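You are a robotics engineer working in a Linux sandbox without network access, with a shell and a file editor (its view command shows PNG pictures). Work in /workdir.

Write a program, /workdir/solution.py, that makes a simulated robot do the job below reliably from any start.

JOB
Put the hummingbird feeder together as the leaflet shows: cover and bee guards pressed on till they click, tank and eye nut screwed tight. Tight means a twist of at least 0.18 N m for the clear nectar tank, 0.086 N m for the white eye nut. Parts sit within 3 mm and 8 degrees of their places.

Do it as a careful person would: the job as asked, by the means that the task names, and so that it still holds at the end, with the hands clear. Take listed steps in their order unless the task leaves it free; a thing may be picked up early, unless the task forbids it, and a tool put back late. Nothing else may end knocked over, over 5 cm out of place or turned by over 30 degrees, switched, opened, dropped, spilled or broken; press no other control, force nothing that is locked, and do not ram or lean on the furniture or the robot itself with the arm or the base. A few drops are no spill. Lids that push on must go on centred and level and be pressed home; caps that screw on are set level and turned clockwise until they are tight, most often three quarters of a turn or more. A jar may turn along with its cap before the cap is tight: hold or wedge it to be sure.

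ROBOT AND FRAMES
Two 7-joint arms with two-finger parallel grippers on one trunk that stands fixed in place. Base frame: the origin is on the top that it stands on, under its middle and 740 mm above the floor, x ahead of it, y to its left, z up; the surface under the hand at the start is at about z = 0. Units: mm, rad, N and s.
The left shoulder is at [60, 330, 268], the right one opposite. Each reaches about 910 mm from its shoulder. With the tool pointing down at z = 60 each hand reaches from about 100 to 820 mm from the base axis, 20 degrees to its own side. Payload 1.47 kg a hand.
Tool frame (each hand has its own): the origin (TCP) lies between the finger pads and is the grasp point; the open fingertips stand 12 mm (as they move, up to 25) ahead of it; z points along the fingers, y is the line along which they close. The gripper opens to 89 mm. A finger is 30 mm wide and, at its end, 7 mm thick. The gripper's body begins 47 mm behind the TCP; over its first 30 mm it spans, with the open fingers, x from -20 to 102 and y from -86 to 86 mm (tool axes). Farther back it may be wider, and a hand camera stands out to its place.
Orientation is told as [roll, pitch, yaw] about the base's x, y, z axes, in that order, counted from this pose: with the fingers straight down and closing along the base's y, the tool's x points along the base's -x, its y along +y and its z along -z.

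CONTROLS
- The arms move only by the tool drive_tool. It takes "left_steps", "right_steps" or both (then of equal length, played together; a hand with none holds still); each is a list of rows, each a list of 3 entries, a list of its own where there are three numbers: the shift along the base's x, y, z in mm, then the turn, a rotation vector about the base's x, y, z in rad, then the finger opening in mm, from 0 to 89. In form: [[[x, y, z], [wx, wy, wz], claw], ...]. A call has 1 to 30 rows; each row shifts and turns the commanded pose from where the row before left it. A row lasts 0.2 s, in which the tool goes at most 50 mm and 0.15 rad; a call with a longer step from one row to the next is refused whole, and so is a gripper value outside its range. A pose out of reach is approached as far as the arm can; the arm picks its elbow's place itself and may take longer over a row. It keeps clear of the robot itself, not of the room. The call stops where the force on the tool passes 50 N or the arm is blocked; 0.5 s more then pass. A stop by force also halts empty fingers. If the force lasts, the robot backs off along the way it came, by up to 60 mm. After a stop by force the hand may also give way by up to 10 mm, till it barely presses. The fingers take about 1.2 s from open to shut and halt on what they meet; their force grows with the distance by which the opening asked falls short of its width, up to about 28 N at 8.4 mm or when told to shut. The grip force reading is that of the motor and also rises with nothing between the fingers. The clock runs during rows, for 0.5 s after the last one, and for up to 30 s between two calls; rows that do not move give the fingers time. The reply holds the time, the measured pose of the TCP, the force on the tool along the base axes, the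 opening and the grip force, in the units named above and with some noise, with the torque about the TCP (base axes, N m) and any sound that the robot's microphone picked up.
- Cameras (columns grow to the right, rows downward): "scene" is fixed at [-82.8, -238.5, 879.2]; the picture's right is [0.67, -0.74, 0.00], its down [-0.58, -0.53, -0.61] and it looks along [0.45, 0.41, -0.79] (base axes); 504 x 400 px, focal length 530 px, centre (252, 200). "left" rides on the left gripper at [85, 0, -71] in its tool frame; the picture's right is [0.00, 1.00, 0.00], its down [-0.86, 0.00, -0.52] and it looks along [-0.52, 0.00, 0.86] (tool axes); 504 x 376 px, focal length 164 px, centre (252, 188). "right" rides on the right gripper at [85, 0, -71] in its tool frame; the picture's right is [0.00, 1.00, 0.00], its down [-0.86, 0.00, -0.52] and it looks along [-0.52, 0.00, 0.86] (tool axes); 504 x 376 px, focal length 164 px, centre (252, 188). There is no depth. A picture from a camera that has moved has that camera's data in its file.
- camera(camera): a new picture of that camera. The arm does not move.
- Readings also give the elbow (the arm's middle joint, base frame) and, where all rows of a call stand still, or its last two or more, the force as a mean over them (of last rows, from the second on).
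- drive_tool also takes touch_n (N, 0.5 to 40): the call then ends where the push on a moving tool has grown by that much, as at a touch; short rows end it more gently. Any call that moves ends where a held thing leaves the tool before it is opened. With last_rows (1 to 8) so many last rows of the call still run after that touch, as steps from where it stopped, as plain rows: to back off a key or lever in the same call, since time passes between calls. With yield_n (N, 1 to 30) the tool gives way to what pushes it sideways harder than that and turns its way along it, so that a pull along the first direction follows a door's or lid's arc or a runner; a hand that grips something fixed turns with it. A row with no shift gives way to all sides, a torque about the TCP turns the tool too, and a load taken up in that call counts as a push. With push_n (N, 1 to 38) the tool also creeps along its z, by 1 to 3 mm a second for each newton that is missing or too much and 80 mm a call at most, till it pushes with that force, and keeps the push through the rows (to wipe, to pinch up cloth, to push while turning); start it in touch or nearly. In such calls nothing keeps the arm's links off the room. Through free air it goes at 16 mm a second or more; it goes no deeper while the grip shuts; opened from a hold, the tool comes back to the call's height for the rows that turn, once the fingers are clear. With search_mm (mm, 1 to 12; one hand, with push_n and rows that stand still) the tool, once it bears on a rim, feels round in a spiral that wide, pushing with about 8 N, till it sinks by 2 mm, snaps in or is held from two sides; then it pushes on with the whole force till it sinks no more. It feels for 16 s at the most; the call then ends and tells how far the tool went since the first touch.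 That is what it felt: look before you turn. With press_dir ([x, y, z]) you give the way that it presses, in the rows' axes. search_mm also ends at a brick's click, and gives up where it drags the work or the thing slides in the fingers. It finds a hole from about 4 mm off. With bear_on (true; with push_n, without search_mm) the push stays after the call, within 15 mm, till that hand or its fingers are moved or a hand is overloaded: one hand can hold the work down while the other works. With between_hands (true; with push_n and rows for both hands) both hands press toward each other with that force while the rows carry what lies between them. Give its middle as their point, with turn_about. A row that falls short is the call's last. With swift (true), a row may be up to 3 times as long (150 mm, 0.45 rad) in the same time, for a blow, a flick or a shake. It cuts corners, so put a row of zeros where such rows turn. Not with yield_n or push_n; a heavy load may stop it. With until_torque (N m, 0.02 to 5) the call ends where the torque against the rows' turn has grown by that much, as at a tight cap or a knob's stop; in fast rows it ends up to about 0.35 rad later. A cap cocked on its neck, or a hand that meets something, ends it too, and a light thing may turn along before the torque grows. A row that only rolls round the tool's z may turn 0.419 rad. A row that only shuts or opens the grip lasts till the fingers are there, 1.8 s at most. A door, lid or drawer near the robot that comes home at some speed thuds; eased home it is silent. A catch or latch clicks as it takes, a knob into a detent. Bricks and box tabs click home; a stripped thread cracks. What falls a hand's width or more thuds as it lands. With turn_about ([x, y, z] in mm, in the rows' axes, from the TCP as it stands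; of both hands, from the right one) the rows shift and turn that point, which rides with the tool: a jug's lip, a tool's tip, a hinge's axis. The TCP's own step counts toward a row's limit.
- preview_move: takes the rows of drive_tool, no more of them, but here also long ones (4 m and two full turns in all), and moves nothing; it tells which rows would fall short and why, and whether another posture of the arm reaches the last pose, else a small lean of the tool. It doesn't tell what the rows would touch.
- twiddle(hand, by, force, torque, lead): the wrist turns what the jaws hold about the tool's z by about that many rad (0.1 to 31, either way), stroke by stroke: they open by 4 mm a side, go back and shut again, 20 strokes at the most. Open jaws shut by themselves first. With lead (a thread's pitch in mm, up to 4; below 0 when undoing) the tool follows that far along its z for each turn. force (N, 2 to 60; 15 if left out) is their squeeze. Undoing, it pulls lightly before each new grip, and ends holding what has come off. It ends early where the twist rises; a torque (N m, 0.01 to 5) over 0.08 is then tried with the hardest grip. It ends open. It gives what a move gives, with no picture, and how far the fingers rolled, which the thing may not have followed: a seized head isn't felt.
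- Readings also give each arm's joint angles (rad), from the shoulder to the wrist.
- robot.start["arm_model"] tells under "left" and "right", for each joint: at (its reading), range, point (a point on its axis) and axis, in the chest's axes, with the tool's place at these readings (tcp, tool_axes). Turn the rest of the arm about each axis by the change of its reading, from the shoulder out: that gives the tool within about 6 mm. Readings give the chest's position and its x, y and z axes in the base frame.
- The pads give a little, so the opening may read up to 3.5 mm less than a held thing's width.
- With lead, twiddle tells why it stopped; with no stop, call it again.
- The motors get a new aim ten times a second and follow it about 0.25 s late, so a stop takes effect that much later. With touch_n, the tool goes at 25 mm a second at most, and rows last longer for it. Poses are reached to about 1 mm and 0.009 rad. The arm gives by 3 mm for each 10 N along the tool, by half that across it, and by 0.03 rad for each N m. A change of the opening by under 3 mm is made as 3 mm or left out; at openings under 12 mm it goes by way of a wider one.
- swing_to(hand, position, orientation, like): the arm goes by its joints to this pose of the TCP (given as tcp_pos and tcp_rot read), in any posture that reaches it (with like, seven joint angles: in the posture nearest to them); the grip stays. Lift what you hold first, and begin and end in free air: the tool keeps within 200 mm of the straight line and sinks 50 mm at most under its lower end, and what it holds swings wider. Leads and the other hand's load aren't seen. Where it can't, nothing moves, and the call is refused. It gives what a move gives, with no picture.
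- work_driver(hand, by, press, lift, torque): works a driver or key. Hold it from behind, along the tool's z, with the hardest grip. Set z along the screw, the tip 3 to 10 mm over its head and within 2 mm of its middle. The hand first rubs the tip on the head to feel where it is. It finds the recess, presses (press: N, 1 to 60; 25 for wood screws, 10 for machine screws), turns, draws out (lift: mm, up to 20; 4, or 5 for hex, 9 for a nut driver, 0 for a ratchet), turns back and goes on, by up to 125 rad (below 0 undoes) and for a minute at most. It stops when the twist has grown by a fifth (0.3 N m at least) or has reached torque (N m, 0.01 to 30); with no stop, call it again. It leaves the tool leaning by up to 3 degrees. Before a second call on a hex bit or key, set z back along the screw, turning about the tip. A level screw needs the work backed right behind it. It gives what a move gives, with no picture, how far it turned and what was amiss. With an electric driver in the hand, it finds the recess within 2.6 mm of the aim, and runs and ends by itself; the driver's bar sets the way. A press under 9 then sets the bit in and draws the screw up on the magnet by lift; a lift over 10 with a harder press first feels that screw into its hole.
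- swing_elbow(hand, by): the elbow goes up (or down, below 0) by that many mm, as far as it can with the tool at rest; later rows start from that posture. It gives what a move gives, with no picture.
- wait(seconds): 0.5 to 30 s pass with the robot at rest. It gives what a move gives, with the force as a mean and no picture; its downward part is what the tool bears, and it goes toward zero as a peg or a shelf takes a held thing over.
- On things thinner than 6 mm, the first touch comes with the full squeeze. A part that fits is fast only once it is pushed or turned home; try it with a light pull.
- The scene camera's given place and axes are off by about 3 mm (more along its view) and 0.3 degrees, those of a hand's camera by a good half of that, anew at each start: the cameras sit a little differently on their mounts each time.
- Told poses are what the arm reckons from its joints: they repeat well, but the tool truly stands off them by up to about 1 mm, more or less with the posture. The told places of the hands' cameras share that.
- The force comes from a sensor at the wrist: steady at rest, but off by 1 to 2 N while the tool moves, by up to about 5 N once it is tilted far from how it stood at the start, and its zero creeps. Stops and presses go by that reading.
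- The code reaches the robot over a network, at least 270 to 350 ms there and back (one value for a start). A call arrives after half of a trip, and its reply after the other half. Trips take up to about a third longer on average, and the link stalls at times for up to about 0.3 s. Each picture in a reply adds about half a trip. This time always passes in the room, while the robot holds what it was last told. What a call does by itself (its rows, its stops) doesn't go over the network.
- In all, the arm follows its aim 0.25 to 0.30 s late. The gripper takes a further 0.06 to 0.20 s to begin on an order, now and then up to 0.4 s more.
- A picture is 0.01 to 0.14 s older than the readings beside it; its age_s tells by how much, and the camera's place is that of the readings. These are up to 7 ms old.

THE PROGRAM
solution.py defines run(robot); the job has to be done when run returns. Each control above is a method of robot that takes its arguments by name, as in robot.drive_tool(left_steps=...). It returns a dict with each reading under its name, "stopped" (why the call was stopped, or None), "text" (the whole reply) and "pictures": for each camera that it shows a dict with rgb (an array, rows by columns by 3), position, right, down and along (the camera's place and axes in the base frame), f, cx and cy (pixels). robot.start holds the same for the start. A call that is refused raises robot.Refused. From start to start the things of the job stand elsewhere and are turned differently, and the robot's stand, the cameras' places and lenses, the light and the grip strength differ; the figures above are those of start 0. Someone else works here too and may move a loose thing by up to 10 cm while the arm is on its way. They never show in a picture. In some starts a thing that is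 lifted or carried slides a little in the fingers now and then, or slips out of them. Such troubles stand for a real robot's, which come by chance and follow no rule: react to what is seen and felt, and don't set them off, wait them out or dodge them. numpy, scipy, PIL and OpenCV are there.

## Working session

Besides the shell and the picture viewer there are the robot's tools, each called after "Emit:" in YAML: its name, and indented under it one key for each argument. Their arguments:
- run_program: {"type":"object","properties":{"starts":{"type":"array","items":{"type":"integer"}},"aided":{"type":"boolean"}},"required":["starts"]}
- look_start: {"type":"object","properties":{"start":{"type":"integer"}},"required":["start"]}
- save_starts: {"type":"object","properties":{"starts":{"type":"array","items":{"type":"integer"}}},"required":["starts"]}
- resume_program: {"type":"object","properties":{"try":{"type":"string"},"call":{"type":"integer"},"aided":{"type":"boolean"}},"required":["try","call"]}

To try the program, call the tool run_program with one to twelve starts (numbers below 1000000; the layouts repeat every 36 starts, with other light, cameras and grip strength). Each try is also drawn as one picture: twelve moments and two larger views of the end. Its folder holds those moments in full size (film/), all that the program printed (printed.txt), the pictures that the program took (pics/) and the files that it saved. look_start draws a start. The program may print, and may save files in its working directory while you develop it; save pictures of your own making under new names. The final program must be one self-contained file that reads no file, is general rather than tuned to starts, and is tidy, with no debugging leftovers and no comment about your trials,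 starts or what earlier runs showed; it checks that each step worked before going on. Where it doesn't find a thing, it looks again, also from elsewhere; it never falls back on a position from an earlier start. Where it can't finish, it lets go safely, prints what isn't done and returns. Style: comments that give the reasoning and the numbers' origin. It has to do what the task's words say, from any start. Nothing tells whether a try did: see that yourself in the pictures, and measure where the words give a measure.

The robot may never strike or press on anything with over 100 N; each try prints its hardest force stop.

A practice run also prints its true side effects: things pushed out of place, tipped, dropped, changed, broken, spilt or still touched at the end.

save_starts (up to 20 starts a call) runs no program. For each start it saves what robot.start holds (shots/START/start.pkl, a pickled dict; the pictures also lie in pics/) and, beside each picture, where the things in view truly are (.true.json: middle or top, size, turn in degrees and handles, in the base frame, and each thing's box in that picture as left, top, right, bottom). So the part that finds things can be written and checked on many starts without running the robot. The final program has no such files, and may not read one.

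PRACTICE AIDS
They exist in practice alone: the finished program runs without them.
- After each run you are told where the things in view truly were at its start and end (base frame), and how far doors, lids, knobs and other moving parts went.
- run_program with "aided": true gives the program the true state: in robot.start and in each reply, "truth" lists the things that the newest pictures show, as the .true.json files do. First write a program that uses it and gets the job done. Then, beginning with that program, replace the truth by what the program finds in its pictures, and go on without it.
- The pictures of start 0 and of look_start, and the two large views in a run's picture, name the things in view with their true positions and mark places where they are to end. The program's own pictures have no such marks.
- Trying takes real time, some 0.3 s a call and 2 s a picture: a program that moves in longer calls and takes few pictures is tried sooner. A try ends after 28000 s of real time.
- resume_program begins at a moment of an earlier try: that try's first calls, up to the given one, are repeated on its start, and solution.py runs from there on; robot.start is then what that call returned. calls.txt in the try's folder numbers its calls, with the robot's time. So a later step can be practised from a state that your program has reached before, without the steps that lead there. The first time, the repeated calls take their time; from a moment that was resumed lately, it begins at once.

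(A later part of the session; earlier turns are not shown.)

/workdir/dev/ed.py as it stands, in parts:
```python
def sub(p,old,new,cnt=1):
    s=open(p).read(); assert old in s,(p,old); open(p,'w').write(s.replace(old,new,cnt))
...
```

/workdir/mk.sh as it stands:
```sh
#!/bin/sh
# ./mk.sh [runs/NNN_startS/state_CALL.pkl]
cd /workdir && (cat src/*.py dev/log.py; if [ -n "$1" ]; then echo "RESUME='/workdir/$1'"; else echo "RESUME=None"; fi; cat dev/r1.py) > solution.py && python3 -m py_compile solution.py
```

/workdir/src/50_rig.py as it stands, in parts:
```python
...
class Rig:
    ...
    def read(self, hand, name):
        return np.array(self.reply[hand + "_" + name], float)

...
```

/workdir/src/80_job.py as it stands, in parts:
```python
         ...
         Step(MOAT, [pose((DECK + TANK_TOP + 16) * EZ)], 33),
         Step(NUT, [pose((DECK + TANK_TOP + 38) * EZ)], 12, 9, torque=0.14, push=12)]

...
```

```bash
cd /workdir && cat src/40_vision.py
```

```text
# ======================================================================================
# Seeing. Things are found by their colour and outline and then measured by fitting their
# model's edges to the pictures.
# ======================================================================================

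# For each colour, a mix of red, green and blue that is high on it and low on all else nearby.
CONTRAST = {"red": (1, -1, 0), "green": (-1, 1, 0), "yellow": (0, 1, -1), "white": (0, 0, 1),
            "wood": (1.5, 0, -0.5), "paper": (1, 0, -1)}
GRID = 4        # px: what hides the table is worked out on a grid this coarse
SQUARE = np.ones((2, 2), np.uint8)


def ramp(x, zero_at, one_at):
    return np.clip((x - zero_at) / (one_at - zero_at), 0, 1)


def sample(image, uv, mode=cv2.INTER_LINEAR):
    """The image at the pixel positions uv (rows, columns, 2); 0 outside it."""
    uv = np.clip(uv, -1e4, 1e4).astype(np.float32)
    return cv2.remap(image, uv[..., 0], uv[..., 1], mode)


class Picture:
    """A picture with the place of its camera. mount: the error of a hand camera's seat (shift
    and turn, tool axes), shared by all its pictures so that a calibration reaches them all."""

    def __init__(self, shot, robot_shapes, tool=None, opening=89.0, mount=None):
        self.rgb = np.asarray(shot["rgb"], np.float32)
        self.size = np.array(self.rgb.shape[1::-1])
        self.f, self.centre = shot["f"], np.array([shot["cx"], shot["cy"]]) - 0.5
        axes = np.array([shot["right"], shot["down"], shot["along"]], float).T
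        self.told = pose(shot["position"], Rotation.from_matrix(axes).as_matrix())
        self.tool, self.mount, self.robot_shapes = tool, mount, robot_shapes
        self.own = []       # the hand in front of its own camera
        if tool is not None:
            boxes = np.r_[finger_boxes(opening), HAND_BOXES[:3]]
            self.own = [(Mesh([box(*b) for b in boxes]), tool)]
        self.cache = {}
        self.place()

    def place(self):
        self.eye, self.axes = self.told[:3, 3], self.told[:3, :3]
        if self.tool is not None:
            R = self.tool[:3, :3]
            self.eye, self.axes = self.eye + R @ self.mount[:3], rot(R @ self.mount[3:]) @ self.axes

    def in_hand(self):
        """The same picture with the tool's frame for the base frame."""
        twin, back = copy.copy(self), inv(self.tool)
        twin.eye, twin.axes = apply(back, self.eye), back[:3, :3] @ self.axes
        twin.own = [(self.own[0][0], np.eye(4))]
        return twin

    def project(self, points):
        q = (points - self.eye) @ self.axes
        return q[..., :2] / np.maximum(q[..., 2:], 1e-3) * self.f + self.centre

    def rays(self, uv):
        flat = (np.asarray(uv, float) - self.centre) / self.f
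        return np.concatenate([flat, np.ones_like(flat[..., :1])], -1) @ self.axes.T

    def on_plane(self, uv, z):
        rays = self.rays(uv)
        return self.eye + rays * (z - self.eye[2]) / np.minimum(rays[..., 2:], -1e-6)

    def contains(self, uv, border=3):
        return ((uv > border) & (uv < self.size - 1 - border)).all(-1)

    def depth(self, mesh, X, rays):
        return mesh.depth(apply(inv(X), self.eye), rays @ X[:3, :3])

    def kept(self, key, make):
        if key not in self.cache:
            self.cache[key] = make()
        return self.cache[key]

    def contrast(self, colour):
        mix = CONTRAST.get(colour, (1 / 3, 1 / 3, 1 / 3))
        return self.kept(("contrast", colour), lambda: self.rgb @ np.array(mix, np.float32))

    def open_view(self, leaflet=None):
        """1 where the picture looks down past the robot (and the leaflet), else 0."""
        def make():
            u, v = np.meshgrid(*(np.arange(GRID / 2, n, GRID) for n in self.size))
            rays = self.rays(np.stack([u, v], -1)).reshape(-1, 3)
            rays /= np.linalg.norm(rays, axis=1)[:, None]
            hidden = rays[:, 2] > -0.2
            for mesh, X in self.own + ([] if leaflet is None else [(LEAFLET.mesh, leaflet)]):
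                hidden |= np.isfinite(self.depth(mesh, X, rays))
            for a, b, radius in self.robot_shapes:
                for ball in np.linspace(a, b, 2 + int(norm(b - a) / 35)) - self.eye:
                    if norm(ball) > radius + 15:
                        hidden |= rays @ ball > math.sqrt(ball @ ball - radius ** 2)
            hidden = cv2.dilate(hidden.reshape(u.shape).astype(np.uint8), np.ones((3, 3), np.uint8))
            return 1 - cv2.resize(hidden, tuple(map(int, self.size)),
                                  interpolation=cv2.INTER_NEAREST).astype(np.float32)
        return self.kept(("open", None if leaflet is None else leaflet.tobytes()), make)

    def tones(self):
        """log(red / green), log(green / blue) and log(blue), each less that of the grey table,
        which takes out the camera's exposure and colour cast. The last is scaled up where the
        picture is so bright that white can't rise as far over the table as it usually does."""
        def make():
            rgb = cv2.GaussianBlur(self.rgb, (0, 0), 0.6) + 6
            some = rgb[::3, ::3][self.open_view()[::3, ::3] > 0]
            grey = some[(some.min(1) > 0.75 * some.max(1)) & (some.max(1) < 215)]
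            table = np.median(grey, 0) if len(grey) > 200 else np.full(3, 100, np.float32)
            r, g, b = cv2.split(np.log(rgb / table))
            return r - g, g - b, b * max(1.0, 0.55 / math.log(261 / table[2]))
        return self.kept("tones", make)

    def share(self, colour):
        """How far each pixel has that colour, 0 to 1. The bounds lie between the tones measured
        on the things: white (0, 0.05, 0.8), wood (0.1, 0.26, 0.4), yellow (0.2, 1.0, -0.8), green
        (-0.55, 0.45, -0.6), red (over 1, about 0) and the table (0, 0, -0.3 to 0.2)."""
        def make():
            a, b, light = self.tones()
            if colour == "red":
                return ramp(a, 0.5, 0.85) * ramp(b, 0.65, 0.45)
            if colour == "green":
                return ramp(a, -0.12, -0.26) * ramp(b, 0.0, 0.12)
            if colour == "yellow":
                return ramp(b, 0.4, 0.65) * ramp(a, 0.6, 0.45) * ramp(a, -0.12, 0.0)
            if colour == "white":
                return ramp(light, 0.22, 0.45) * ramp(np.abs(a), 0.25, 0.15) * ramp(a + b, 0.25, 0.16)
            if colour == "wood":        # in a bright picture its top is burnt out to white
                return np.maximum(ramp(self.rgb[..., 1], 235, 250), ramp(a + b, 0.14, 0.24)
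                                  * ramp(a, 0.6, 0.45) * ramp(a, -0.1, -0.04) * ramp(b, 0.7, 0.5))
            if colour == "paper":
                return (ramp(a + b, 0.1, 0.18) * ramp(a, 0.5, 0.35) * ramp(a, 0.0, 0.04)
                        * ramp(b, 0.45, 0.35))
            return ramp(np.abs(a), 0.16, 0.1) * ramp(np.abs(b), 0.18, 0.12) * ramp(light, 0.5, 0.35)
        return self.kept(("share", colour), make)

    def silhouette(self, things, grow):
        """1 where the things' outlines, grown by so many px, cover the picture."""
        mask = np.zeros(self.rgb.shape[:2], np.uint8)
        for thing in things:
            for solid in thing.kind.solids:
                points = apply(thing.X, solid.reshape(-1, 3))
                if ((points - self.eye) @ self.axes[:, 2]).min() > 5:
                    uv = np.clip(self.project(points), -3000, 3000).round().astype(np.int32)
                    cv2.fillConvexPoly(mask, cv2.convexHull(uv), 1)
        return cv2.dilate(mask, np.ones((2 * grow + 1,) * 2, np.uint8)).astype(np.float32)


def model_edges(kind, X, picture, hiders, creases):
    """Points on the edges that the picture should show: places, pixels, outward normals in the
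    picture, and which of them lie on the thing's outline."""
    mesh = kind.mesh
    front = (mesh.normals * (mesh.quads[:, 0] - apply(inv(X), picture.eye))).sum(1) < 0
    first, second = front[mesh.sides].T
    chosen = np.nonzero((first != second) | (first & second & mesh.sharp & creases))[0]
    ends = apply(X, mesh.ends[chosen])
    uv = picture.project(ends)
    seen = picture.contains(uv, -200).all(1)
    chosen, ends, along = chosen[seen], ends[seen], (uv[:, 1] - uv[:, 0])[seen]
    if not len(chosen):
        return np.zeros((0, 3)), np.zeros((0, 2)), np.zeros((0, 2)), np.zeros(0, bool)
    length = np.linalg.norm(along, axis=1) + 1e-9
    run = np.cumsum(length)
    at = np.arange(0.5, run[-1], max(1.5, run[-1] / 600))
    k = np.searchsorted(run, at)
    t = ((run[k] - at) / length[k])[:, None]
    points = ends[k, 0] * t + ends[k, 1] * (1 - t)
    normals = along[k, ::-1] * (-1, 1) / (length[k] * np.where(first[chosen[k]], 1, -1))[:, None]
    uv, rays = picture.project(points), points - picture.eye
    keep = picture.contains(uv)
    limit = 1 - 0.4 / np.linalg.norm(rays, axis=1)
    for other_mesh, Y in [(mesh, X)] + picture.own + hiders:
        keep[keep] = picture.depth(other_mesh, Y, rays[keep]) > limit[keep]
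    points, uv, normals = points[keep], uv[keep], normals[keep]
    outline = np.isinf(picture.depth(mesh, X, picture.rays(uv + 1.2 * normals)))
    keep = outline | creases
    return points[keep], uv[keep], normals[keep], outline[keep]


def picture_edges(picture, colour, uv, normals, outline, reach):
    """How far along each normal the nearest strong edge lies (px), and how much it counts.

    On the outline the thing's colour must fall off outward; inside, any step in brightness does."""
    steps = np.arange(-reach - 0.75, reach + 0.8, 0.25)
    line = uv[:, None] + normals[:, None] * steps[None, :, None]
    tint, light = (sample(picture.contrast(c), line, cv2.INTER_CUBIC) for c in (colour, None))
    fall = np.where(outline[:, None], tint[:, :-6] - tint[:, 6:],
                    np.abs(light[:, :-6] - light[:, 6:]))
    steps = steps[3:-3]
    peak = np.zeros(fall.shape, bool)
    peak[:, 1:-1] = (fall[:, 1:-1] >= fall[:, :-2]) & (fall[:, 1:-1] > fall[:, 2:])
    nearness = np.exp(-0.5 * (steps / np.where(outline, reach, 1.2)[:, None]) ** 2)
    j = np.clip(np.argmax(fall * peak * nearness, 1), 1, len(steps) - 2)
    row = np.arange(len(j))
    y0, y1, y2 = fall[row, j - 1], fall[row, j] * peak[row, j], fall[row, j + 1]
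    offset = steps[j] + 0.25 * np.clip(0.5 * (y0 - y2) / np.minimum(y0 - 2 * y1 + y2, -1e-6), -1, 1)
    usual = max(float(np.median(y1[outline])) if outline.any() else 0.0, 10.0)
    return offset, np.where(outline, ramp(y1, max(3.0, 0.15 * usual), usual), ramp(y1, 8, 30))


MOUNT_SPREAD = np.array([2, 2, 2, 0.004, 0.004, 0.004])     # of a hand camera's seat, as told


def fit(kind, X, pictures, spread=(20, 20, 20, 0.5, 0.5, 0.5), reaches=(5, 3, 2, 1.5), axes=None,
        others=(), mount=None):
    """Moves pose X till the model's edges lie on the pictures' edges (Gauss-Newton).

    spread: how far the middle and the turn may be expected to differ from X, along the given
    axes (else the base's). reaches: px searched in each round. With a mount, the camera's seat
    is fitted too. Gives the pose and the share of the outline that was found where expected."""
    start, bias, found = X, 0.0, 0.0
    frame = np.kron(np.eye(2), np.eye(3) if axes is None else axes)
    prior = frame @ np.diag(1 / np.square(np.asarray(spread, float))) @ frame.T
    middle = apply(X, kind.middle)
    hiders = [(t.kind.mesh, t.X) for t in others
              if norm(t.middle - middle) < t.kind.radius + kind.radius + 40]
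    for reach in reaches:
        terms = []
        for picture in pictures:
            points, uv, normals, outline = model_edges(kind, X, picture, hiders,
                                                       kind.creases and reach <= 2)
            if outline.sum() >= 8:
                offset, weight = picture_edges(picture, kind.colour, uv, normals, outline, reach)
                terms.append((picture, apply(inv(X), points), uv + normals * offset[:, None],
                              normals, outline, weight))
        if not terms:
            return X, 0.0
        for _ in range(3):
            # The unknowns: the pose (6), how much blur swells the outline (1), the mount (6).
            middle = apply(X, kind.middle)
            H, g = np.zeros((13, 13)), np.zeros(13)
            H[:6, :6], H[6, 6], H[7:, 7:] = prior, 1 / 0.15 ** 2, np.diag(MOUNT_SPREAD ** -2.0)
            g[:6] = prior @ np.r_[middle - apply(start, kind.middle),
                                  rotvec(X[:3, :3] @ start[:3, :3].T)]
            g[6] = H[6, 6] * bias
            if mount is not None:
                g[7:] = H[7:, 7:] @ mount
            hits = []
            for picture, local, edge, normals, outline, weight in terms:
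                points = apply(X, local)
                q = (points - picture.eye) @ picture.axes
                miss = ((picture.project(points) - edge) * normals).sum(1) + bias * outline
                slope = (np.c_[normals, -(normals * q[:, :2]).sum(1) / q[:, 2]]
                         * picture.f / q[:, 2:]) @ picture.axes.T
                J = np.c_[slope, np.cross(points - middle, slope), outline, np.zeros((len(q), 6))]
                if mount is not None:
                    R = picture.tool[:3, :3]
                    J[:, 7:] = -np.c_[slope @ R, np.cross(points - picture.eye, slope) @ R]
                # Neighbouring points err alike: a picture counts as 40 points good to 0.3 px.
                w = weight / (1 + (miss / (0.35 * reach)) ** 2) * min(1, 40 / len(q)) / 0.3 ** 2
                H += J.T @ (J * w[:, None])
                g += J.T @ (miss * w)
                hits.append(((np.abs(miss) < 1.0) & (weight > 0))[outline])
            step = -np.linalg.solve(H, g)
            X, bias = shifted(turned(X, step[3:6], middle), step[:3]), bias + step[6]
            if mount is not None:
                mount += step[7:]
                for picture in pictures:
                    picture.place()
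            found = float(np.concatenate(hits).mean())
    return X, found


def match(kind, guesses, near, reach, views):
    """Slides each guessed pose up to reach mm over the table and scores its outline against the
    pixels of its colour (overlap over union, nearby). views: (picture, mask of usable pixels).
    Gives (score, pose) at each guess's best place, the best first."""
    cell, z = kind.cell, near[2]
    slide = int(round(reach / cell))
    clouds = np.array([apply(X, kind.fine) for X in guesses])
    ring = np.ones((2 * round(max(4, 0.2 * min(kind.radius, 70)) / cell) + 1,) * 2, np.uint8)
    totals = np.zeros((len(guesses), 3, 2 * slide + 1, 2 * slide + 1), np.float32)
    for picture, usable in views:
        # Both the picture and the guesses are cast from the camera onto the plane at height z.
        eye = picture.eye
        scale = (eye[2] - z) / np.maximum(eye[2] - clouds[..., 2:], 0.4 * (eye[2] - z))
        cells = np.round((eye[:2] + (clouds[..., :2] - eye[:2]) * scale - near[:2]) / cell).astype(int)
        half = int(np.abs(cells).max()) + len(ring) // 2 + 1
        ticks = np.arange(-half - slide, half + slide + 1) * cell
        x, y = np.meshgrid(near[0] + ticks, near[1] + ticks)
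        uv = picture.project(np.stack([x, y, np.full(x.shape, z)], -1))
        known = sample(usable, uv)
        colour = sample(picture.share(kind.colour), uv) * known
        for total, spots in zip(totals, cells + half):
            shape = np.zeros((2 * half + 1,) * 2, np.float32)
            shape[spots[:, 1], spots[:, 0]] = 1
            shape = cv2.erode(cv2.dilate(shape, SQUARE, anchor=(0, 0)), SQUARE, anchor=(1, 1))
            total += np.array([cv2.matchTemplate(image, template, cv2.TM_CCORR) for image, template in
                               ((colour, shape), (known, shape),
                                (colour, cv2.dilate(shape, ring) - shape))]) / shape.sum()
    both, seen, beside = totals.transpose(1, 0, 2, 3)
    # Of an outline that is mostly hidden, the hidden part counts against it.
    scores = both / (np.maximum(seen, 0.6 * len(views)) + beside)
    out = []
    for X, score in zip(guesses, scores):
        j, i = np.unravel_index(score.argmax(), score.shape)
        out.append((float(score[j, i]), shifted(X, np.array([i - slide, j - slide, 0]) * cell)))
    return sorted(out, key=lambda pair: -pair[0])


def guesses_for(kind, near, lies=None):
    """Its poses at that place, for each way of lying and in yaw steps that move its ends little."""
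    out = []
    for d in kind.lies if lies is None else lies:
        fold = kind.fold if abs(d[2]) > 0.999 else 1
        count = math.ceil((24 if kind.radius < 40 else 60) / fold) if fold else 1
        out += [kind.lying(d, 2 * PI * k / (count * max(fold, 1)), near) for k in range(count)]
    return out


def find_leaflet(pictures):
    """The pose at which the most paper is seen on the leaflet's face, with none beside it and the
    table before it; None where there is no such pose."""
    y, s = (a.ravel() for a in np.meshgrid(np.linspace(-195, 195, 9), np.linspace(12, 286, 7)))
    face = apply(LEAFLET_FACE, np.c_[0 * y, y, s])
    s = np.linspace(20, 280, 5)
    round_it = apply(LEAFLET_FACE, np.r_[np.c_[0 * s, 0 * s - 235, s], np.c_[0 * s, 0 * s + 235, s],
                                         np.c_[0 * s, s * 1.4 - 210, 0 * s + 325]])
    before = np.c_[np.full(9, -25.0), np.linspace(-195, 195, 9), np.zeros(9)]
    maps = []
    for p in pictures:
        paper, seen = np.maximum(p.share("paper"), 0.4 * p.share("red")), p.open_view()
        maps.append([cv2.blur(m * seen, (5, 5)) for m in
                     (paper - 0.4, -paper, 1.5 * (p.share("table") - 0.6))])

    def scores(places, yaw):
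        total = 0
        for picture, three in zip(pictures, maps):
            for points, image in zip((face, round_it, before), three):
                world = places[:, None] + points @ rot(EZ * yaw).T
                total = total + sample(image, picture.project(world)).sum(1)
        return total

    def best(centre, span, step, yaws):
        x, y = (a.ravel() for a in np.meshgrid(*[np.arange(-span, span + 1, step)] * 2))
        places = centre + np.c_[x, y, 0 * x]
        table = np.array([scores(places, yaw) for yaw in yaws])
        i, j = np.unravel_index(table.argmax(), table.shape)
        return table[i, j], places[j], yaws[i]

    _, place, yaw = best(np.array([400.0, 0, 0]), 700, 35, np.arange(-PI, PI, 12 * DEG))
    _, place, yaw = best(place, 60, 10, yaw + np.arange(-15, 16, 3) * DEG)
    score, place, yaw = best(place, 12, 3, yaw + np.arange(-3, 4) * DEG)
    if score < 8:
        return None
    return fit(LEAFLET, pose(place, rot(EZ * yaw)), pictures, (8, 8, 0.1, 1e-3, 1e-3, 0.04),
               (8, 5, 3))[0]
```

```bash
cd /workdir && cat src/45_scene.py dev/log.py dev/r1.py dev/replay.py dev/ed.py
```

```text
# ======================================================================================
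# What lies where
# ======================================================================================

ON_TABLE = (5, 5, 1.0, 0.01, 0.01, 0.3)     # how far a lying thing may be off its guessed pose
ANY_WAY = (5, 5, 5, 0.3, 0.3, 0.3)          # the same for one that is propped up on another
BELIEVED, CLEAR = 0.3, 0.5                  # ratings: it is there; its pose is beyond doubt
CLOSE = 280.0                               # a camera this near tells how a small part lies
PROBES = np.array([(1, 0, 0), (-1, 0, 0), (0, 1, 0), (0, -1, 0), (0, 0, 0.5)])
ALL_WAYS = [unit(d) for d in itertools.product((-1, 0, 1), repeat=3) if any(d)]


class Chart:
    """A square of the table seen from above; each place is taken mostly from the nearest picture."""

    def __init__(self, pictures, leaflet, centre, half, cell, z=10.0):
        self.pictures, self.cell = pictures, cell
        ticks = np.arange(-half, half, cell)
        x, y = np.meshgrid(centre[0] + ticks, centre[1] + ticks)
        self.places = np.stack([x, y, np.full(x.shape, z)], -1)
        self.pixels = [p.project(self.places).astype(np.float32) for p in pictures]
        self.weights = [sample(p.open_view(leaflet), uv)
                        * (500 / np.linalg.norm(self.places - p.eye, axis=-1)) ** 4
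                        for p, uv in zip(pictures, self.pixels)]

    def of(self, image):
        """The chart of image(picture). Where no picture is within about a metre it fades to 0."""
        return (sum(sample(image(p), uv) * w for p, uv, w in zip(self.pictures, self.pixels, self.weights))
                / np.maximum(sum(self.weights), 0.1))

    def patches(self, mask):
        """The connected patches of a mask, each as the places that it covers."""
        count, labels = cv2.connectedComponents(mask.astype(np.uint8))
        places, labels = self.places[labels > 0], labels[labels > 0]
        return [places[labels == k] for k in range(1, count)]


class Scene:
    """The things on the table, kept up to date from the pictures."""

    def __init__(self):
        self.things, self.leaflet = [], None
        self.log = []
        self.outline = None         # of the table, as far as it has been seen
        self.hints = []             # (colour, place) of patches that no thing accounts for

    def loose(self, kind):
        return [t for t in self.things if t.kind is kind and t.seat is None]

    def missing(self):
        have = [t.kind for t in self.things]
        have += [BASIN, COVER] * have.count(BOWL)
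        return [kind for kind in KINDS if have.count(kind) < kind.count]

    def chart_table(self, pictures):
        """The table is the largest grey patch, with all that it encloses."""
        chart = Chart(pictures, self.leaflet, (350, 0), 1000, 8.0)
        grey = (chart.of(lambda p: p.share("table")) > 0.8).astype(np.uint8)
        patches = chart.patches(cv2.morphologyEx(grey, cv2.MORPH_OPEN, np.ones((7, 7), np.uint8)))
        if patches:
            self.outline = cv2.convexHull(max(patches, key=len)[:, :2].astype(np.float32))

    def on_table(self, place, margin):
        """Whether a place is that far from the table's edge and from the leaflet."""
        if self.outline is None or cv2.pointPolygonTest(self.outline, tuple(map(float, place[:2])), True) < margin:
            return False
        if self.leaflet is not None:
            x, y, _ = apply(inv(self.leaflet), place)
            if x > 15 - margin and abs(y) < 205 + margin:
                return False
        return True

    def views(self, points, pictures, others):
        """The nearest pictures in which most of the points are in plain sight."""
        out, middle = [], points.mean(0)
        for picture in sorted(pictures, key=lambda p: norm(p.eye - middle)):
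            if len(out) == 3 or (len(out) == 2 and norm(picture.eye - middle) > 1.5 * norm(out[0].eye - middle)):
                break
            seen = sample(picture.open_view(self.leaflet), picture.project(points)[None])[0] > 0.5
            for t in others:
                if (t.middle[2] > middle[2] + 15
                        and segment_distances(picture.eye, middle, t.middle[None])[0] < t.kind.radius):
                    seen &= picture.depth(t.kind.mesh, t.X, points - picture.eye) > 0.9
            if seen.mean() > 0.5:
                out.append(picture)
        return out

    def masks(self, kind, near, pictures, others):
        """Each picture with the pixels that show neither the robot nor another known thing."""
        out = []
        for picture in pictures:
            mask = picture.open_view(self.leaflet)
            for t in others:
                if norm(t.middle - near) < t.kind.radius + kind.radius + 60:
                    shown = 1 if t.kind.colour == kind.colour else picture.share(t.kind.colour)
                    mask = mask * (1 - picture.silhouette([t], 0) * shown)
            out.append((picture, mask))
        return out

    def rate(self, kind, X, pictures, others, spread=ON_TABLE):
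        """Fits a pose and rates it, 0 to 1, by its overlap with its colour and the edges found."""
        X, found = fit(kind, X, pictures, spread, (3, 2, 1.5), others=others)
        thing = Thing(kind, X)
        masks = self.masks(kind, thing.middle, pictures, others)
        overlap = match(kind, [X], thing.middle, 0, masks)[0][0]
        thing.rating = found * overlap
        thing.range = min(norm(p.eye - thing.middle) for p in pictures)
        thing.marks = (round(overlap, 2), round(found, 2), len(pictures))
        return thing

    def best_of(self, kind, guesses, near, reach, pictures, others, spread=ON_TABLE):
        """Fits the few guesses that match best and differ from each other; gives their ratings."""
        ranked = match(kind, guesses, near, reach, self.masks(kind, near, pictures, others))
        tried = []
        for score, X in ranked:
            if len(tried) == 4 or score < max(0.25, 0.8 * ranked[0][0]):
                break
            if all(kind.turn_between(X, Y) > 0.4 for Y in tried):
                tried.append(X)
        return [self.rate(kind, X, pictures, others, spread) for X in tried]

    def identify(self, kind, near, reach, pictures, others):
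        """The thing of that kind that explains the pictures best within reach of a point."""
        guesses = guesses_for(kind, near)
        near = apply(guesses[-1], kind.middle)
        views = self.views(near + 0.5 * kind.radius * PROBES, pictures, others)
        if not views:
            return None
        found = self.best_of(kind, guesses, near, reach, views, others)
        if (kind.radius < 35 and len(views) > 1 and norm(views[0].eye - near) < CLOSE
                and all(t.rating < CLEAR for t in found)):
            found += self.propped_up(kind, near, reach, views, others)
        return max(found, key=lambda t: t.rating, default=None)

    def standing_tank(self, near, pictures):
        """A standing tank is so tall that its patch on the chart lies far from its foot, which is
        where charts at several heights agree. It stands on the table or 5 mm higher, in the block."""
        charts = [Chart(pictures, self.leaflet, near, 200, 4.0, z) for z in (40, 75, 110)]
        white = np.min([chart.of(lambda p: p.share("white")) for chart in charts], 0)
        x, y, _ = charts[0].places.reshape(-1, 3)[cv2.blur(white, (9, 9)).argmax()]
        X = pose((x, y, 3))
        near = apply(X, TANK.middle)
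        views = self.views(near + 0.5 * TANK.radius * PROBES, pictures, self.things)
        return self.best_of(TANK, [X], near, 20, views, self.things, (5, 5, 3, 0.02, 0.02, 0.01)) if views else []

    def propped_up(self, kind, near, reach, views, others):
        """Tries all ways of lying, at the height where the views' patches of colour coincide."""
        best, masks = (0.0, near), self.masks(kind, near, views, others)
        images = [p.share(kind.colour) * mask for p, mask in masks]
        for z in np.arange(6, 60, 3.0):
            chart = Chart(views, self.leaflet, near, kind.radius + 15, 1.5, z)
            both = np.min([sample(image, uv) for image, uv in zip(images, chart.pixels)], 0)
            if both.sum() > best[0]:
                best = (both.sum(), np.tensordot(both, chart.places, 2) / both.sum())
        if best[0] < 20:
            return []
        guesses = [shifted(X, best[1] - apply(X, kind.middle))
                   for X in guesses_for(kind, near, kind.lies + ALL_WAYS)]
        found = self.best_of(kind, guesses, best[1], min(reach, 10), views, others, ANY_WAY)
        for thing in found:
            thing.rating -= 0.05        # more freedom fits a little better in any case
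        return found

    def confirm(self, thing, pictures, anew=False):
        """Measures a known thing again if the pictures are good enough; forgets it if it is gone."""
        kind, others = thing.kind, [t for t in self.things if t is not thing]
        views = self.views(thing.middle + 0.5 * kind.radius * PROBES, pictures, others)
        if not views:
            return
        distance = norm(views[0].eye - thing.middle)
        masks = self.masks(kind, thing.middle, views, others)
        if not anew and (len(views) < 2 or distance > 0.8 * thing.range):
            if distance > 450 or match(kind, [thing.X], thing.middle, 3, masks)[0][0] > 0.25:
                return
        lying = kind.lie_of(thing.X)[1] < 0.1
        found = [self.rate(kind, thing.X, views, others, ON_TABLE if lying else ANY_WAY)]
        if thing.range > CLOSE or found[0].rating < max(CLEAR, 0.85 * thing.rating):
            found.append(self.identify(kind, thing.middle, 10, views, others))
        best = max((t for t in found if t is not None), key=lambda t: t.rating)
        if best.rating < BELIEVED:
            self.things.remove(thing)
        else:
            thing.X, thing.rating, thing.range = best.X, best.rating, best.range
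            thing.marks = best.marks

    def seeds(self, colour, chart):
        """(Middle, radius) of the patches of a colour that no known thing accounts for."""
        known = [t for t in self.things if t.kind.colour == colour or "wood" == colour
                 or (t.kind.colour, colour) == ("wood", "white")]
        mask = chart.of(lambda p: p.share(colour) * (1 - p.silhouette(known, 2))) > 0.35
        mask = cv2.morphologyEx(mask.astype(np.uint8), cv2.MORPH_CLOSE, np.ones((3, 3), np.uint8))
        least = 0.3 * min(kind.radius for kind in KINDS if kind.colour == colour)
        seeds = [(patch.mean(0), chart.cell * math.sqrt(len(patch) / PI)) for patch in chart.patches(mask)]
        return [(near, size) for near, size in seeds if least < size < 130 and self.on_table(near, 12)]

    def search(self, colour, chart):
        """Adds the things that the patches of one colour show; gives how many."""
        found, before = [], len(self.things)
        for near, size in self.seeds(colour, chart):
            self.hints.append((colour, near))
            found += [self.identify(kind, near, 6 + size, chart.pictures, self.things) for kind in KINDS
                      if kind.colour == colour and 0.2 * kind.radius < size < 2 * kind.radius + 3]
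            if colour in ("white", "wood") and size > 12 and TANK in self.missing():
                found += self.standing_tank(near, chart.pictures)
        found = [t for t in found if t is not None]
        self.log += found

        def belief(thing):      # one too many of a kind needs better proof
            return thing.rating - 0.2 * (thing.kind not in self.missing())

        while found and belief(max(found, key=belief)) > BELIEVED:
            best = max(found, key=belief)
            self.things.append(best)
            found = [t for t in found if norm((t.middle - best.middle)[:2])
                     > 0.5 * (t.kind.radius + best.kind.radius)]
        return len(self.things) - before

    def update(self, pictures, centre, half, target=None):
        """Checks the loose things round a place against the pictures and looks for new ones."""
        for thing in sorted(self.things, key=lambda t: t is not target):
            if (thing.seat is None and thing.kind is not BOWL
                    and norm((thing.middle - centre)[:2]) < half + thing.kind.radius):
                self.confirm(thing, pictures, thing is target)
        chart = Chart(pictures, self.leaflet, centre, half, 1.5 if half < 300 else 3.0)
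        for _ in range(3):      # things that touch make one patch and come to light in turn
            self.hints = []
            if not sum([self.search(c, chart) for c in ("wood", "red", "white", "green", "yellow")]):
                break


import time, pickle, traceback
np.set_printoptions(precision=2,suppress=True,linewidth=170)
def swivel(arm,q):
    e,w,T=arm.frames(q); d=unit(w-arm.shoulder); up=unit(EZ-d*d[2]); v=e-arm.shoulder; v=v-d*(v@d)
    return math.atan2(v@np.cross(d,up),v@up)
LOG=open('log.txt','w'); NOTES=open('notes.txt','w'); NC=[0]; T0=time.time(); REC=open('record.pkl','wb')
def pack(r):
    r=dict(r); r['pictures']={k:dict(v,rgb=cv2.imencode('.png',np.asarray(v['rgb']))[1]) for k,v in (r.get('pictures') or {}).items()}; return r
_call=Rig.call
def call(self,control,**k):
    t=time.time()
    if NC[0]==0: pickle.dump(pack(self.robot.start),REC)
    try: raw=getattr(self.robot,control)(**k)
    except self.robot.Refused as e:
        NC[0]+=1; pickle.dump((control,str(e)),REC); print(NC[0],control,'REFUSED',e,file=LOG); raise
    pickle.dump((control,pack(raw)),REC); REC.flush()
    class Once:
        def __getattr__(s,n): return lambda **k: raw
    robot,self.robot=self.robot,Once()
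    try: r=_call(self,control,**k)
    finally: self.robot=robot
    NC[0]+=1
    hs=[h for h in HANDS if h+'_steps' in k or k.get('hand')==h or k.get('camera')==h] or HANDS
    for h in hs:
        extra=[l.replace('the force on the tool changed by as much as was asked','touch').split('; the commanded')[0][:200] for l in r['text'].split('\n') if not any(w in l for w in('tcp_','contact_force','ft_torque','opening:','finger_force','joint angles','_elbow','chest','clock','mean force','joints allow'))]
        opts={a:b for a,b in k.items() if not a.endswith('_steps') and a not in('hand','camera','press_dir')}
        if control in('camera','preview_move'): print(NC[0],control[:3],h[0],[e for e in extra if e not in('taken','every row is in reach')] or '',file=LOG)
        else: print(NC[0],control[:3],h[0],len(k.get(h+'_steps',[])),opts or '','p',r[h+'_tcp_pos'],'r',np.array(r[h+'_tcp_rot']),'F',r[h+'_contact_force'],'Tz',r[h+'_ft_torque'][2],'op',r[h+'_opening'],'sw',round(swivel(self.arms[h],r[h+'_joint angles'])/DEG),'q7',r[h+'_joint angles'][6],extra or '',file=LOG)
    LOG.flush(); return r
Rig.call=call
def show(X): return f"{X[:3,3].round(1)} yaw {heading(X[:3,0])/DEG:.1f} tilt {angle_between(X[:3,2],EZ)/DEG:.1f}"
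def fmt(w):
    if isinstance(w,np.ndarray) and w.shape==(4,4): return show(w)
    if isinstance(w,Plan): return f"{w.hand} {type(w.goal).__name__} cost {w.cost:.2f} w {w.width} lean {lean_of(w.pick)/DEG:.0f}>{lean_of(w.rest@w.G)/DEG:.0f} to {w.rest[:3,3].round()}"
    if isinstance(w,(float,np.floating)): return f"{w:.2f}"
    return str(w)
def note(self,*words):
    for f in (NOTES,LOG): print(f'#{NC[0]} {time.time()-T0:.0f}s',*map(fmt,words),file=f); f.flush()
Watcher.note=note
def spy(cls,name,after):
    f=getattr(cls,name)
    def g(self,*a,**k):
        r=f(self,*a,**k); after(self,r,*a); return r
    setattr(cls,name,g)
spy(Watcher,'survey',lambda s,r,*a:note(s,'survey',[k.name for k in s.scene.missing()],' '.join(f"{t.kind.name.split()[-1][:3]}{t.kind.lie_of(t.X)[0]}:{t.rating:.2f}" for t in s.scene.things if t.kind is not BOWL)))
spy(Watcher,'inspect',lambda s,r,h,t,*a:note(s,'inspect',t.kind.name,r,t.X,getattr(t,'marks',''),len(s.scene.things)))
_T=Trouble.__init__
def _ti(self,*a): _T(self,*a); note(None,'TROUBLE',*a)
Trouble.__init__=_ti

PICS=[]
spy(Rig,'picture',lambda s,r,*a:(PICS.append(r),setattr(r,'call',NC[0]),len(PICS)>24 and PICS.pop(0)))
class Pk(pickle.Pickler):
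    def persistent_id(s,o): return o.name if isinstance(o,Kind) else None
class Up(pickle.Unpickler):
    def persistent_load(s,n): return next(k for k in KINDS+[BOWL] if k.name==n)
def save_state(b):
    def T(t): return None if t is None else dict(t.__dict__)
    d={k:v for k,v in b.__dict__.items() if k not in('rig','scene','feeder','load')}
    Pk(open(f'state_{NC[0]}.pkl','wb')).dump((d,{k:v for k,v in b.scene.__dict__.items() if k not in('things','log')},[T(t) for t in b.scene.things],
        None if b.feeder is None else b.scene.things.index(b.feeder),b.rig.mounts,b.rig.asked,b.rig.reply|{'pictures':{}}))
def load_state(b,path):
    d,sc,things,fi,mounts,asked,reply=Up(open(path,'rb')).load()
    b.__dict__.update(d); b.scene.__dict__.update(sc); b.scene.things=[]
    for t in things: x=Thing(t['kind'],t['X']); x.__dict__.update(t); b.scene.things.append(x)
    b.feeder=None if fi is None else b.scene.things[fi]; b.rig.mounts,b.rig.asked=mounts,asked; b.rig.reply.update(reply)
_adv=Builder.advance
def adv(self,step):
    save_state(self); note(self,'=====',step.kind.name,'try',self.tries); return _adv(self,step)
Builder.advance=adv
def run(robot):
    if RESUME:
        import types
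        start=pickle.load(open(RESUME.rsplit('/',1)[0]+'/record.pkl','rb'))
        robot.start.update({k:v for k,v in start.items() if k not in robot.start})
    b=Builder(robot)
    try:
        if RESUME: load_state(b,RESUME); b.tries-=1
        else: b.prepare()
        b.build()
        note(b,'END',b.next_step() and b.next_step().kind.name)
    except Exception: traceback.print_exc(file=LOG); LOG.flush(); print(traceback.format_exc()[-600:])
# python3 dev/replay.py RUN_DIR [stop_call] : replays recorded replies through the present src; leaves b (Builder)
import os,sys,pickle,glob,cv2
sys.path.insert(0,'/workdir')
RUN=os.path.abspath(sys.argv[1]); STOP=int(sys.argv[2]) if len(sys.argv)>2 else 10**9
os.makedirs('/tmp/rp',exist_ok=True); os.chdir('/tmp/rp')
for f in sorted(glob.glob('/workdir/src/*.py'))+['/workdir/dev/log.py']: exec(compile(open(f).read(),f,'exec'))
class End(BaseException): pass
def unpack(r):
    r=dict(r); r['pictures']={k:dict(v,rgb=cv2.imdecode(v['rgb'],1)) for k,v in r['pictures'].items()}; return r
class Replay:
    class Refused(Exception): pass
    def __init__(s): s.f=open(RUN+'/record.pkl','rb'); s.start=unpack(pickle.load(s.f)); s.n=0
    def __getattr__(s,name):
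        def f(**k):
            if s.n>=STOP: raise End('stop')
            try: c,r=pickle.load(s.f)
            except EOFError: raise End('eof')
            s.n+=1
            if c!=name: raise End(f'diverged at {s.n}: {name} vs {c}')
            if isinstance(r,str): raise s.Refused(r)
            return unpack(r)
        return f
b=Builder(Replay())
try:
    if os.environ.get('ST'): load_state(b,'/workdir/'+os.environ['ST']); b.tries-=1
    else: b.prepare()
    b.build()
except End as e: print('replay ended:',e); TB=sys.exc_info()[2]
except Exception: traceback.print_exc(); TB=sys.exc_info()[2]
os.chdir('/workdir')
def frame(name):
    tb=TB; out=None
    while tb:
        if tb.tb_frame.f_code.co_name==name: out=tb.tb_frame.f_locals
        tb=tb.tb_next
    return out
def overlay(pics,items,path='v/a.png',size=400,zoom=1.3):
    tiles=[]; h=size//2
    for p in pics:
        kind,X=items[0]; c=p.project(apply(X,kind.middle)); d=(apply(X,kind.middle)-p.eye)@p.axes[:,2]; s=h/(max(kind.radius,22)/d*p.f*zoom)
        M=np.array([[s,0,h-s*c[0]],[0,s,h-s*c[1]]]); im=cv2.warpAffine(p.rgb,M,(size,size),flags=cv2.INTER_CUBIC); im=(np.clip(im/255,0,1)**.7*255).astype(np.uint8)
        for kind,X in items:
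            _,uv,_,o=model_edges(kind,X,p,[],kind.creases)
            for (u,v),oo in zip(uv*s+M[:,2],o):
                if 0<=u<size-1 and 0<=v<size-1: im[int(v+.5),int(u+.5)]=(0,255,255) if oo else (255,0,255)
        tiles.append(im)
    im=np.concatenate(tiles,1)[...,::-1]
    if path: cv2.imwrite(path,im)
    return im
if len(sys.argv)>3: exec(sys.argv[3])
def sub(p,old,new,cnt=1):
    s=open(p).read(); assert old in s,(p,old); open(p,'w').write(s.replace(old,new,cnt))
def between(p,a,b,new):
    s=open(p).read(); i=s.index(a); j=s.index(b,i) if b else len(s); open(p,'w').write(s[:i]+new+s[j:])
G,PA,RO,V,SC,RI,P,M,L,J=('/workdir/src/'+n+'.py' for n in '10_geom 20_parts 30_robot 40_vision 45_scene 50_rig 60_plan 70_move 75_look 80_job'.split())
```

```bash
cd /workdir && cat runs/024_start0/notes.txt | cut -c1-220 | tail -70; sed -n '/^31[5-9] /,/^345 /p' runs/024_start0/log.txt | cut -c1-260 | head -50
```

```text
#159 596s twist 0.03 9.29
#168 645s turn 4.53 153.70 [-0.4  0.3  7.1] None
#170 650s twist 0.12 13.83
#180 665s turn 0.05 154.90 [-3.5  1.3 19.6] None
#182 669s twist 0.15 13.88
#183 671s turn 0.06 154.80 [-3.2  1.5 22.4] None
#185 676s twist 0.18 13.93
#186 678s turn 0.06 154.60 [-3.6  1.5 24.1] None
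#188 683s twist 0.21 13.99
#189 685s turn 0.06 154.40 [-2.8  1.  24.5] None
#191 690s twist 0.24 14.05
#192 692s turn 0.05 154.20 [-4.8  1.6 28.6] None
#194 697s twist 0.24 14.10
#195 700s turn 0.06 153.90 [-2.4  1.6 28.9] None
#197 704s twist 0.26 14.16
#198 707s turn 0.05 153.50 [-3.2  1.6 30.8] None
#200 711s twist 0.29 14.21
#207 719s feeder covered basin [469.5 256.5  16.8] yaw -106.4 tilt 0.0 0.63
#207 719s feeder again [469.4 256.5  16.5] yaw -116.8 tilt 0.0 0.85
#207 719s stem [0.34 0.19 0.4 ] 0.83
#207 719s seated tank [-0.05  1.12  0.56] 0.35 0.83
#207 719s ===== rain hat try 1
#207 719s plan rain hat [374.3 494.6   1.1] yaw -0.6 tilt 0.1 left Seat cost 0.16 w 24.0 lean 0>0 to [469. 256. 136.]
#212 725s inspect rain hat True [374.7 494.2   1.3] yaw -0.1 tilt 0.4 (0.94, 1.0, 2) 19
#212 725s plan rain hat [374.7 494.2   1.3] yaw -0.1 tilt 0.4 left Seat cost 0.16 w 24.0 lean 0>0 to [469. 256. 136.]
#224 739s held rain hat [0.77 0.26 0.68] [-0.04  0.13 -0.09] moved 1.36 found 0.73 0.98
#224 739s feeder covered basin [469.  257.1  16.8] yaw -117.5 tilt 0.0 0.78
#224 739s stem [0.86 0.12 0.  ] 0.78
#229 759s touch rain hat [0.39 0.26 0.97]
#235 765s feeder rain hat [469.5 257.1 136.7] yaw 167.5 tilt 0.5 0.85
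#235 765s seated rain hat [0.18 0.27 0.72] 0.38 0.88
#235 765s ===== ant moat try 1
#235 765s plan ant moat [495.1 515.4   3.4] yaw -3.6 tilt 0.4 left Seat cost 0.04 w 46.0 lean 0>0 to [469. 257. 166.]
#240 770s inspect ant moat True [497.1 513.5   0.2] yaw -0.5 tilt 0.5 (0.85, 0.99, 2) 19
#240 770s plan ant moat [497.1 513.5   0.2] yaw -0.5 tilt 0.5 left Seat cost 0.04 w 46.0 lean 0>0 to [469. 257. 166.]
#254 785s held ant moat [ 0.84  0.25 -0.27] [-0.08  0.1   0.03] moved 0.70 found 0.60 0.65
#254 785s feeder rain hat [469.4 257.  136.3] yaw 167.5 tilt 0.5 0.87
#259 799s touch ant moat [ 0.45  0.06 -0.11]
#265 806s feeder rain hat [469.8 257.  136.6] yaw 167.5 tilt 1.1 0.85
#265 806s seated ant moat [0.02 0.53 0.02] 0.24 0.91
#265 806s ===== eye nut try 1
#265 807s plan eye nut [193.5 349.5  15.2] yaw -99.8 tilt 101.5 left Spot cost 3.71 w 29.0 lean 34>58 to [477.   2.   2.]
#274 816s inspect eye nut True [194.4 349.9  14.8] yaw -103.1 tilt 99.7 (0.75, 0.73, 2) 19
#274 817s plan eye nut [194.4 349.9  14.8] yaw -103.1 tilt 99.7 left Spot cost 3.52 w 29.0 lean 32>58 to [477.   2.   2.]
#287 837s held eye nut [1.27 0.14 2.58] [-0.02 -9.46 -0.41] moved 2.96 found 0.60 0.68
#295 848s ===== eye nut try 2
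#295 848s plan eye nut [477.1   2.1   3.6] yaw 59.7 tilt 9.3 left Seat cost 0.40 w 7.6 lean 9>0 to [470. 256. 188.]
#300 854s inspect eye nut True [476.8   1.5   2.9] yaw 59.0 tilt 0.4 (0.75, 0.9, 2) 19
#300 854s plan eye nut [476.8   1.5   2.9] yaw 59.0 tilt 0.4 left Seat cost 0.37 w 7.6 lean 0>0 to [470. 256. 188.]
#317 880s held eye nut [ 2.22  0.05 -0.86] [ 0.47 -1.45 -1.15] moved 1.37 found 0.69 0.82
#317 880s feeder rain hat [469.3 256.9 136.4] yaw 167.5 tilt 0.9 0.87
#319 889s touch eye nut [ 0.63 -0.    9.81]
#322 967s after search [2.03 3.3  9.41]
#327 986s held eye nut [ 3.72 -0.43 -3.76] [ 0.61 -1.61 -0.4 ] moved 0.93 found 0.71 0.89
#327 986s feeder rain hat [469.  258.5 138.8] yaw 167.4 tilt 3.0 0.09
#327 986s feeder again [430.7 188.7 135.9] yaw 167.5 tilt 0.7 0.20
#331 1000s held eye nut [ 4.92  0.04 -5.32] [ 0.24 -2.18  0.5 ] moved 0.73 found 0.82 0.68
#331 1000s feeder rain hat [469.5 259.2 137.6] yaw 167.4 tilt 3.0 0.09
#331 1001s feeder again [430.7 189.4 135.8] yaw 167.5 tilt 0.7 0.20
#335 1014s held eye nut [ 4.06  0.14 -3.68] [ 0.19 -1.79  0.29] moved 0.90 found 0.66 0.73
#335 1014s feeder rain hat [468.9 256.3 144.1] yaw 167.0 tilt 12.3 0.19
#335 1014s feeder again [468.9 256.3 144.1] yaw 167.0 tilt 12.3 0.19
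#335 1014s TROUBLE the feeder is not to be found
#338 1048s TROUBLE the left hand did not arrive (stopped in row 20 (left hand): the force on the tool passed its limit at 65 N (the readings are from after the stop); the commanded pose is now the measured one)
#341 1067s TROUBLE the left hand did not arrive (stopped in row 6 (left hand): the force on the tool passed its limit at 68 N (the readings are from after the stop); the commanded pose is now the measured one)
#344 1084s TROUBLE the left hand did not arrive (stopped in row 5 (left hand): the force on the tool passed its limit at 50 N (the readings are from after the stop); the commanded pose is now the measured one)
#347 1098s TROUBLE the left hand did not arrive (stopped in row 5 (left hand): the force on the tool passed its limit at 50 N (the readings are from after the stop); the commanded pose is now the measured one)
#350 1115s TROUBLE the left hand did not arrive (stopped in row 6 (left hand): the force on the tool passed its limit at 73 N (the readings are from after the stop); the commanded pose is now the measured one)
#353 1132s TROUBLE the left hand did not arrive (stopped in row 6 (left hand): the force on the tool passed its limit at 55 N (the readings are from after the stop); the commanded pose is now the measured one)
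#356 1176s END eye nut
315 dri l 3  p [470.3, 256.9, 285.4] r [-0.    0.   -2.05] F [-0.1, -0.2, 0.5] Tz -0.01 op 8.0 sw -24 q7 1.566 
316 swi l 0 {'by': 400} p [470.2, 257.0, 285.0] r [-0.    0.   -2.05] F [0.0, -0.5, 0.2] Tz -0.02 op 8.0 sw -10 q7 1.396 ['left hand out of reach, approached as far as the arm can: row 1']
317 cam l 
#317 880s held eye nut [ 2.22  0.05 -0.86] [ 0.47 -1.45 -1.15] moved 1.37 found 0.69 0.82
#317 880s feeder rain hat [469.3 256.9 136.4] yaw 167.5 tilt 0.9 0.87
318 dri l 1  p [469.0, 257.0, 256.8] r [ 0.01 -0.   -2.05] F [-0.1, -0.1, 0.2] Tz -0.02 op 8.0 sw -10 q7 1.393 
319 dri l 18 {'touch_n': 7} p [469.5, 257.0, 248.4] r [ 0.01 -0.   -2.05] F [0.2, 0.2, 0.8] Tz -0.02 op 8.0 sw -9 q7 1.388 ['stopped in row 10 (left hand): touch']
#319 889s touch eye nut [ 0.63 -0.    9.81]
320 dri l 3 {'push_n': 9, 'search_mm': 3} p [470.8, 259.3, 248.0] r [ 0.01 -0.01 -2.07] F [-2.4, -2.0, 9.1] Tz -0.01 op 8.0 sw -8 q7 1.349 ['the left tool went since the first touch: [1.1, 2.0, 0.0]']
321 dri l 1  p [471.1, 260.2, 248.0] r [ 0.01 -0.01 -2.05] F [0.4, -1.6, 3.2] Tz -0.02 op 8.0 sw -8 q7 1.363 
322 dri l 12 {'touch_n': 7} p [470.9, 260.3, 248.0] r [ 0.01 -0.01 -2.05] F [0.2, -1.3, 1.1] Tz -0.03 op 8.0 sw -8 q7 1.363 ['stopped in row 4 (left hand): touch']
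#322 967s after search [2.03 3.3  9.41]
323 dri l 3  p [470.4, 261.0, 260.4] r [ 0.01 -0.01 -2.05] F [-0.3, -0.1, -2.4] Tz -0.01 op 8.0 sw -9 q7 1.367 
324 dri l 3  p [429.7, 181.1, 286.0] r [-0.    0.   -2.05] F [-0.3, -0.1, -2.1] Tz -0.01 op 8.0 sw -8 q7 1.573 
325 cam l 
326 dri l 3  p [469.7, 257.2, 285.8] r [-0.    0.   -2.05] F [-0.2, 0.3, -2.2] Tz -0.01 op 8.0 sw -8 q7 1.367 
327 cam l 
#327 986s held eye nut [ 3.72 -0.43 -3.76] [ 0.61 -1.61 -0.4 ] moved 0.93 found 0.71 0.89
#327 986s feeder rain hat [469.  258.5 138.8] yaw 167.4 tilt 3.0 0.09
#327 986s feeder again [430.7 188.7 135.9] yaw 167.5 tilt 0.7 0.20
328 dri l 3  p [428.6, 181.7, 284.9] r [-0.    0.   -2.05] F [-0.1, -0.1, -2.5] Tz -0.02 op 8.0 sw -8 q7 1.576 
329 cam l 
330 dri l 3  p [469.2, 257.5, 286.0] r [-0.    0.   -2.05] F [-0.3, -0.2, -2.6] Tz -0.01 op 8.0 sw -9 q7 1.37 
331 cam l 
#331 1000s held eye nut [ 4.92  0.04 -5.32] [ 0.24 -2.18  0.5 ] moved 0.73 found 0.82 0.68
#331 1000s feeder rain hat [469.5 259.2 137.6] yaw 167.4 tilt 3.0 0.09
#331 1001s feeder again [430.7 189.4 135.8] yaw 167.5 tilt 0.7 0.20
332 dri l 3  p [429.6, 180.9, 285.3] r [ 0.01 -0.   -2.05] F [-0.4, 0.1, -2.0] Tz -0.01 op 8.0 sw -9 q7 1.581 
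333 cam l 
334 dri l 3  p [468.4, 257.5, 285.4] r [-0.    0.   -2.05] F [0.0, 0.2, -2.1] Tz -0.01 op 8.0 sw -9 q7 1.377 
335 cam l 
#335 1014s held eye nut [ 4.06  0.14 -3.68] [ 0.19 -1.79  0.29] moved 0.90 found 0.66 0.73
#335 1014s feeder rain hat [468.9 256.3 144.1] yaw 167.0 tilt 12.3 0.19
#335 1014s feeder again [468.9 256.3 144.1] yaw 167.0 tilt 12.3 0.19
#335 1014s TROUBLE the feeder is not to be found
336 dri l 1  p [468.4, 256.5, 309.9] r [-0.    0.   -2.05] F [-0.1, 0.5, -2.2] Tz -0.01 op 8.0 sw -9 q7 1.377 
337 pre l 
338 dri l 21  p [386.4, -5.7, 235.1] r [0.   0.03 2.36] F [-1.3, 0.8, 2.6] Tz -0.01 op 8.0 sw 0 q7 0.019 ['heard: pop', 'stops so far: 1, the hardest at 65 N', 'stopped in row 20 (left hand): the force on the tool passed its limit at 65 N (the readings are fro
#338 1048s TROUBLE the left hand did not arrive (stopped in row 20 (left hand): the force on the tool passed its limit at 65 N (the readings are from after the stop); the commanded pose is now the measured one)
339 dri l 1  p [386.4, -5.5, 259.3] r [0.   0.04 2.36] F [-0.5, 0.0, -2.1] Tz -0.01 op 8.0 sw -1 q7 0.023 ['stops so far: 1, the hardest at 65 N']
340 pre l 
341 dri l 7  p [386.4, -6.8, 235.3] r [0.   0.03 2.36] F [-1.0, 0.4, 1.5] Tz -0.01 op 8.0 sw 0 q7 0.021 ['stops so far: 2, the hardest at 68 N', 'stopped in row 6 (left hand): the force on the tool passed its limit at 68 N (the readings are from after the stop
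#341 1067s TROUBLE the left hand did not arrive (stopped in row 6 (left hand): the force on the tool passed its limit at 68 N (the readings are from after the stop); the commanded pose is now the measured one)
342 dri l 1  p [386.5, -6.7, 259.7] r [0.   0.04 2.36] F [-0.1, -0.3, -1.9] Tz -0.02 op 8.0 sw -1 q7 0.023 ['stops so far: 2, the hardest at 68 N']
343 pre l 
344 dri l 7  p [380.1, 0.2, 243.8] r [ 0.   -0.    2.36] F [-0.5, -0.2, -0.9] Tz -0.01 op 8.0 sw -1 q7 0.023 ['stops so far: 3, the hardest at 68 N', 'stopped in row 5 (left hand): the force on the tool passed its limit at 50 N (the readings are from after the
#344 1084s TROUBLE the left hand did not arrive (stopped in row 5 (left hand): the force on the tool passed its limit at 50 N (the readings are from after the stop); the commanded pose is now the measured one)
345 dri l 1  p [380.3, -0.2, 269.3] r [ 0.   -0.    2.36] F [-0.7, -0.4, -1.5] Tz 0.0 op 8.0 sw -1 q7 0.024 ['stops so far: 3, the hardest at 68 N']
```

```bash
cd /workdir && python3 - <<'E'
exec(open('dev/ed.py').read())
sub(J,"12, 9, torque=0.14, push=12)]","12, 12.5, torque=0.14, push=12)]")
E
./mk.sh runs/024_start0/state_295.pkl && echo ok
```

```text
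ok
```

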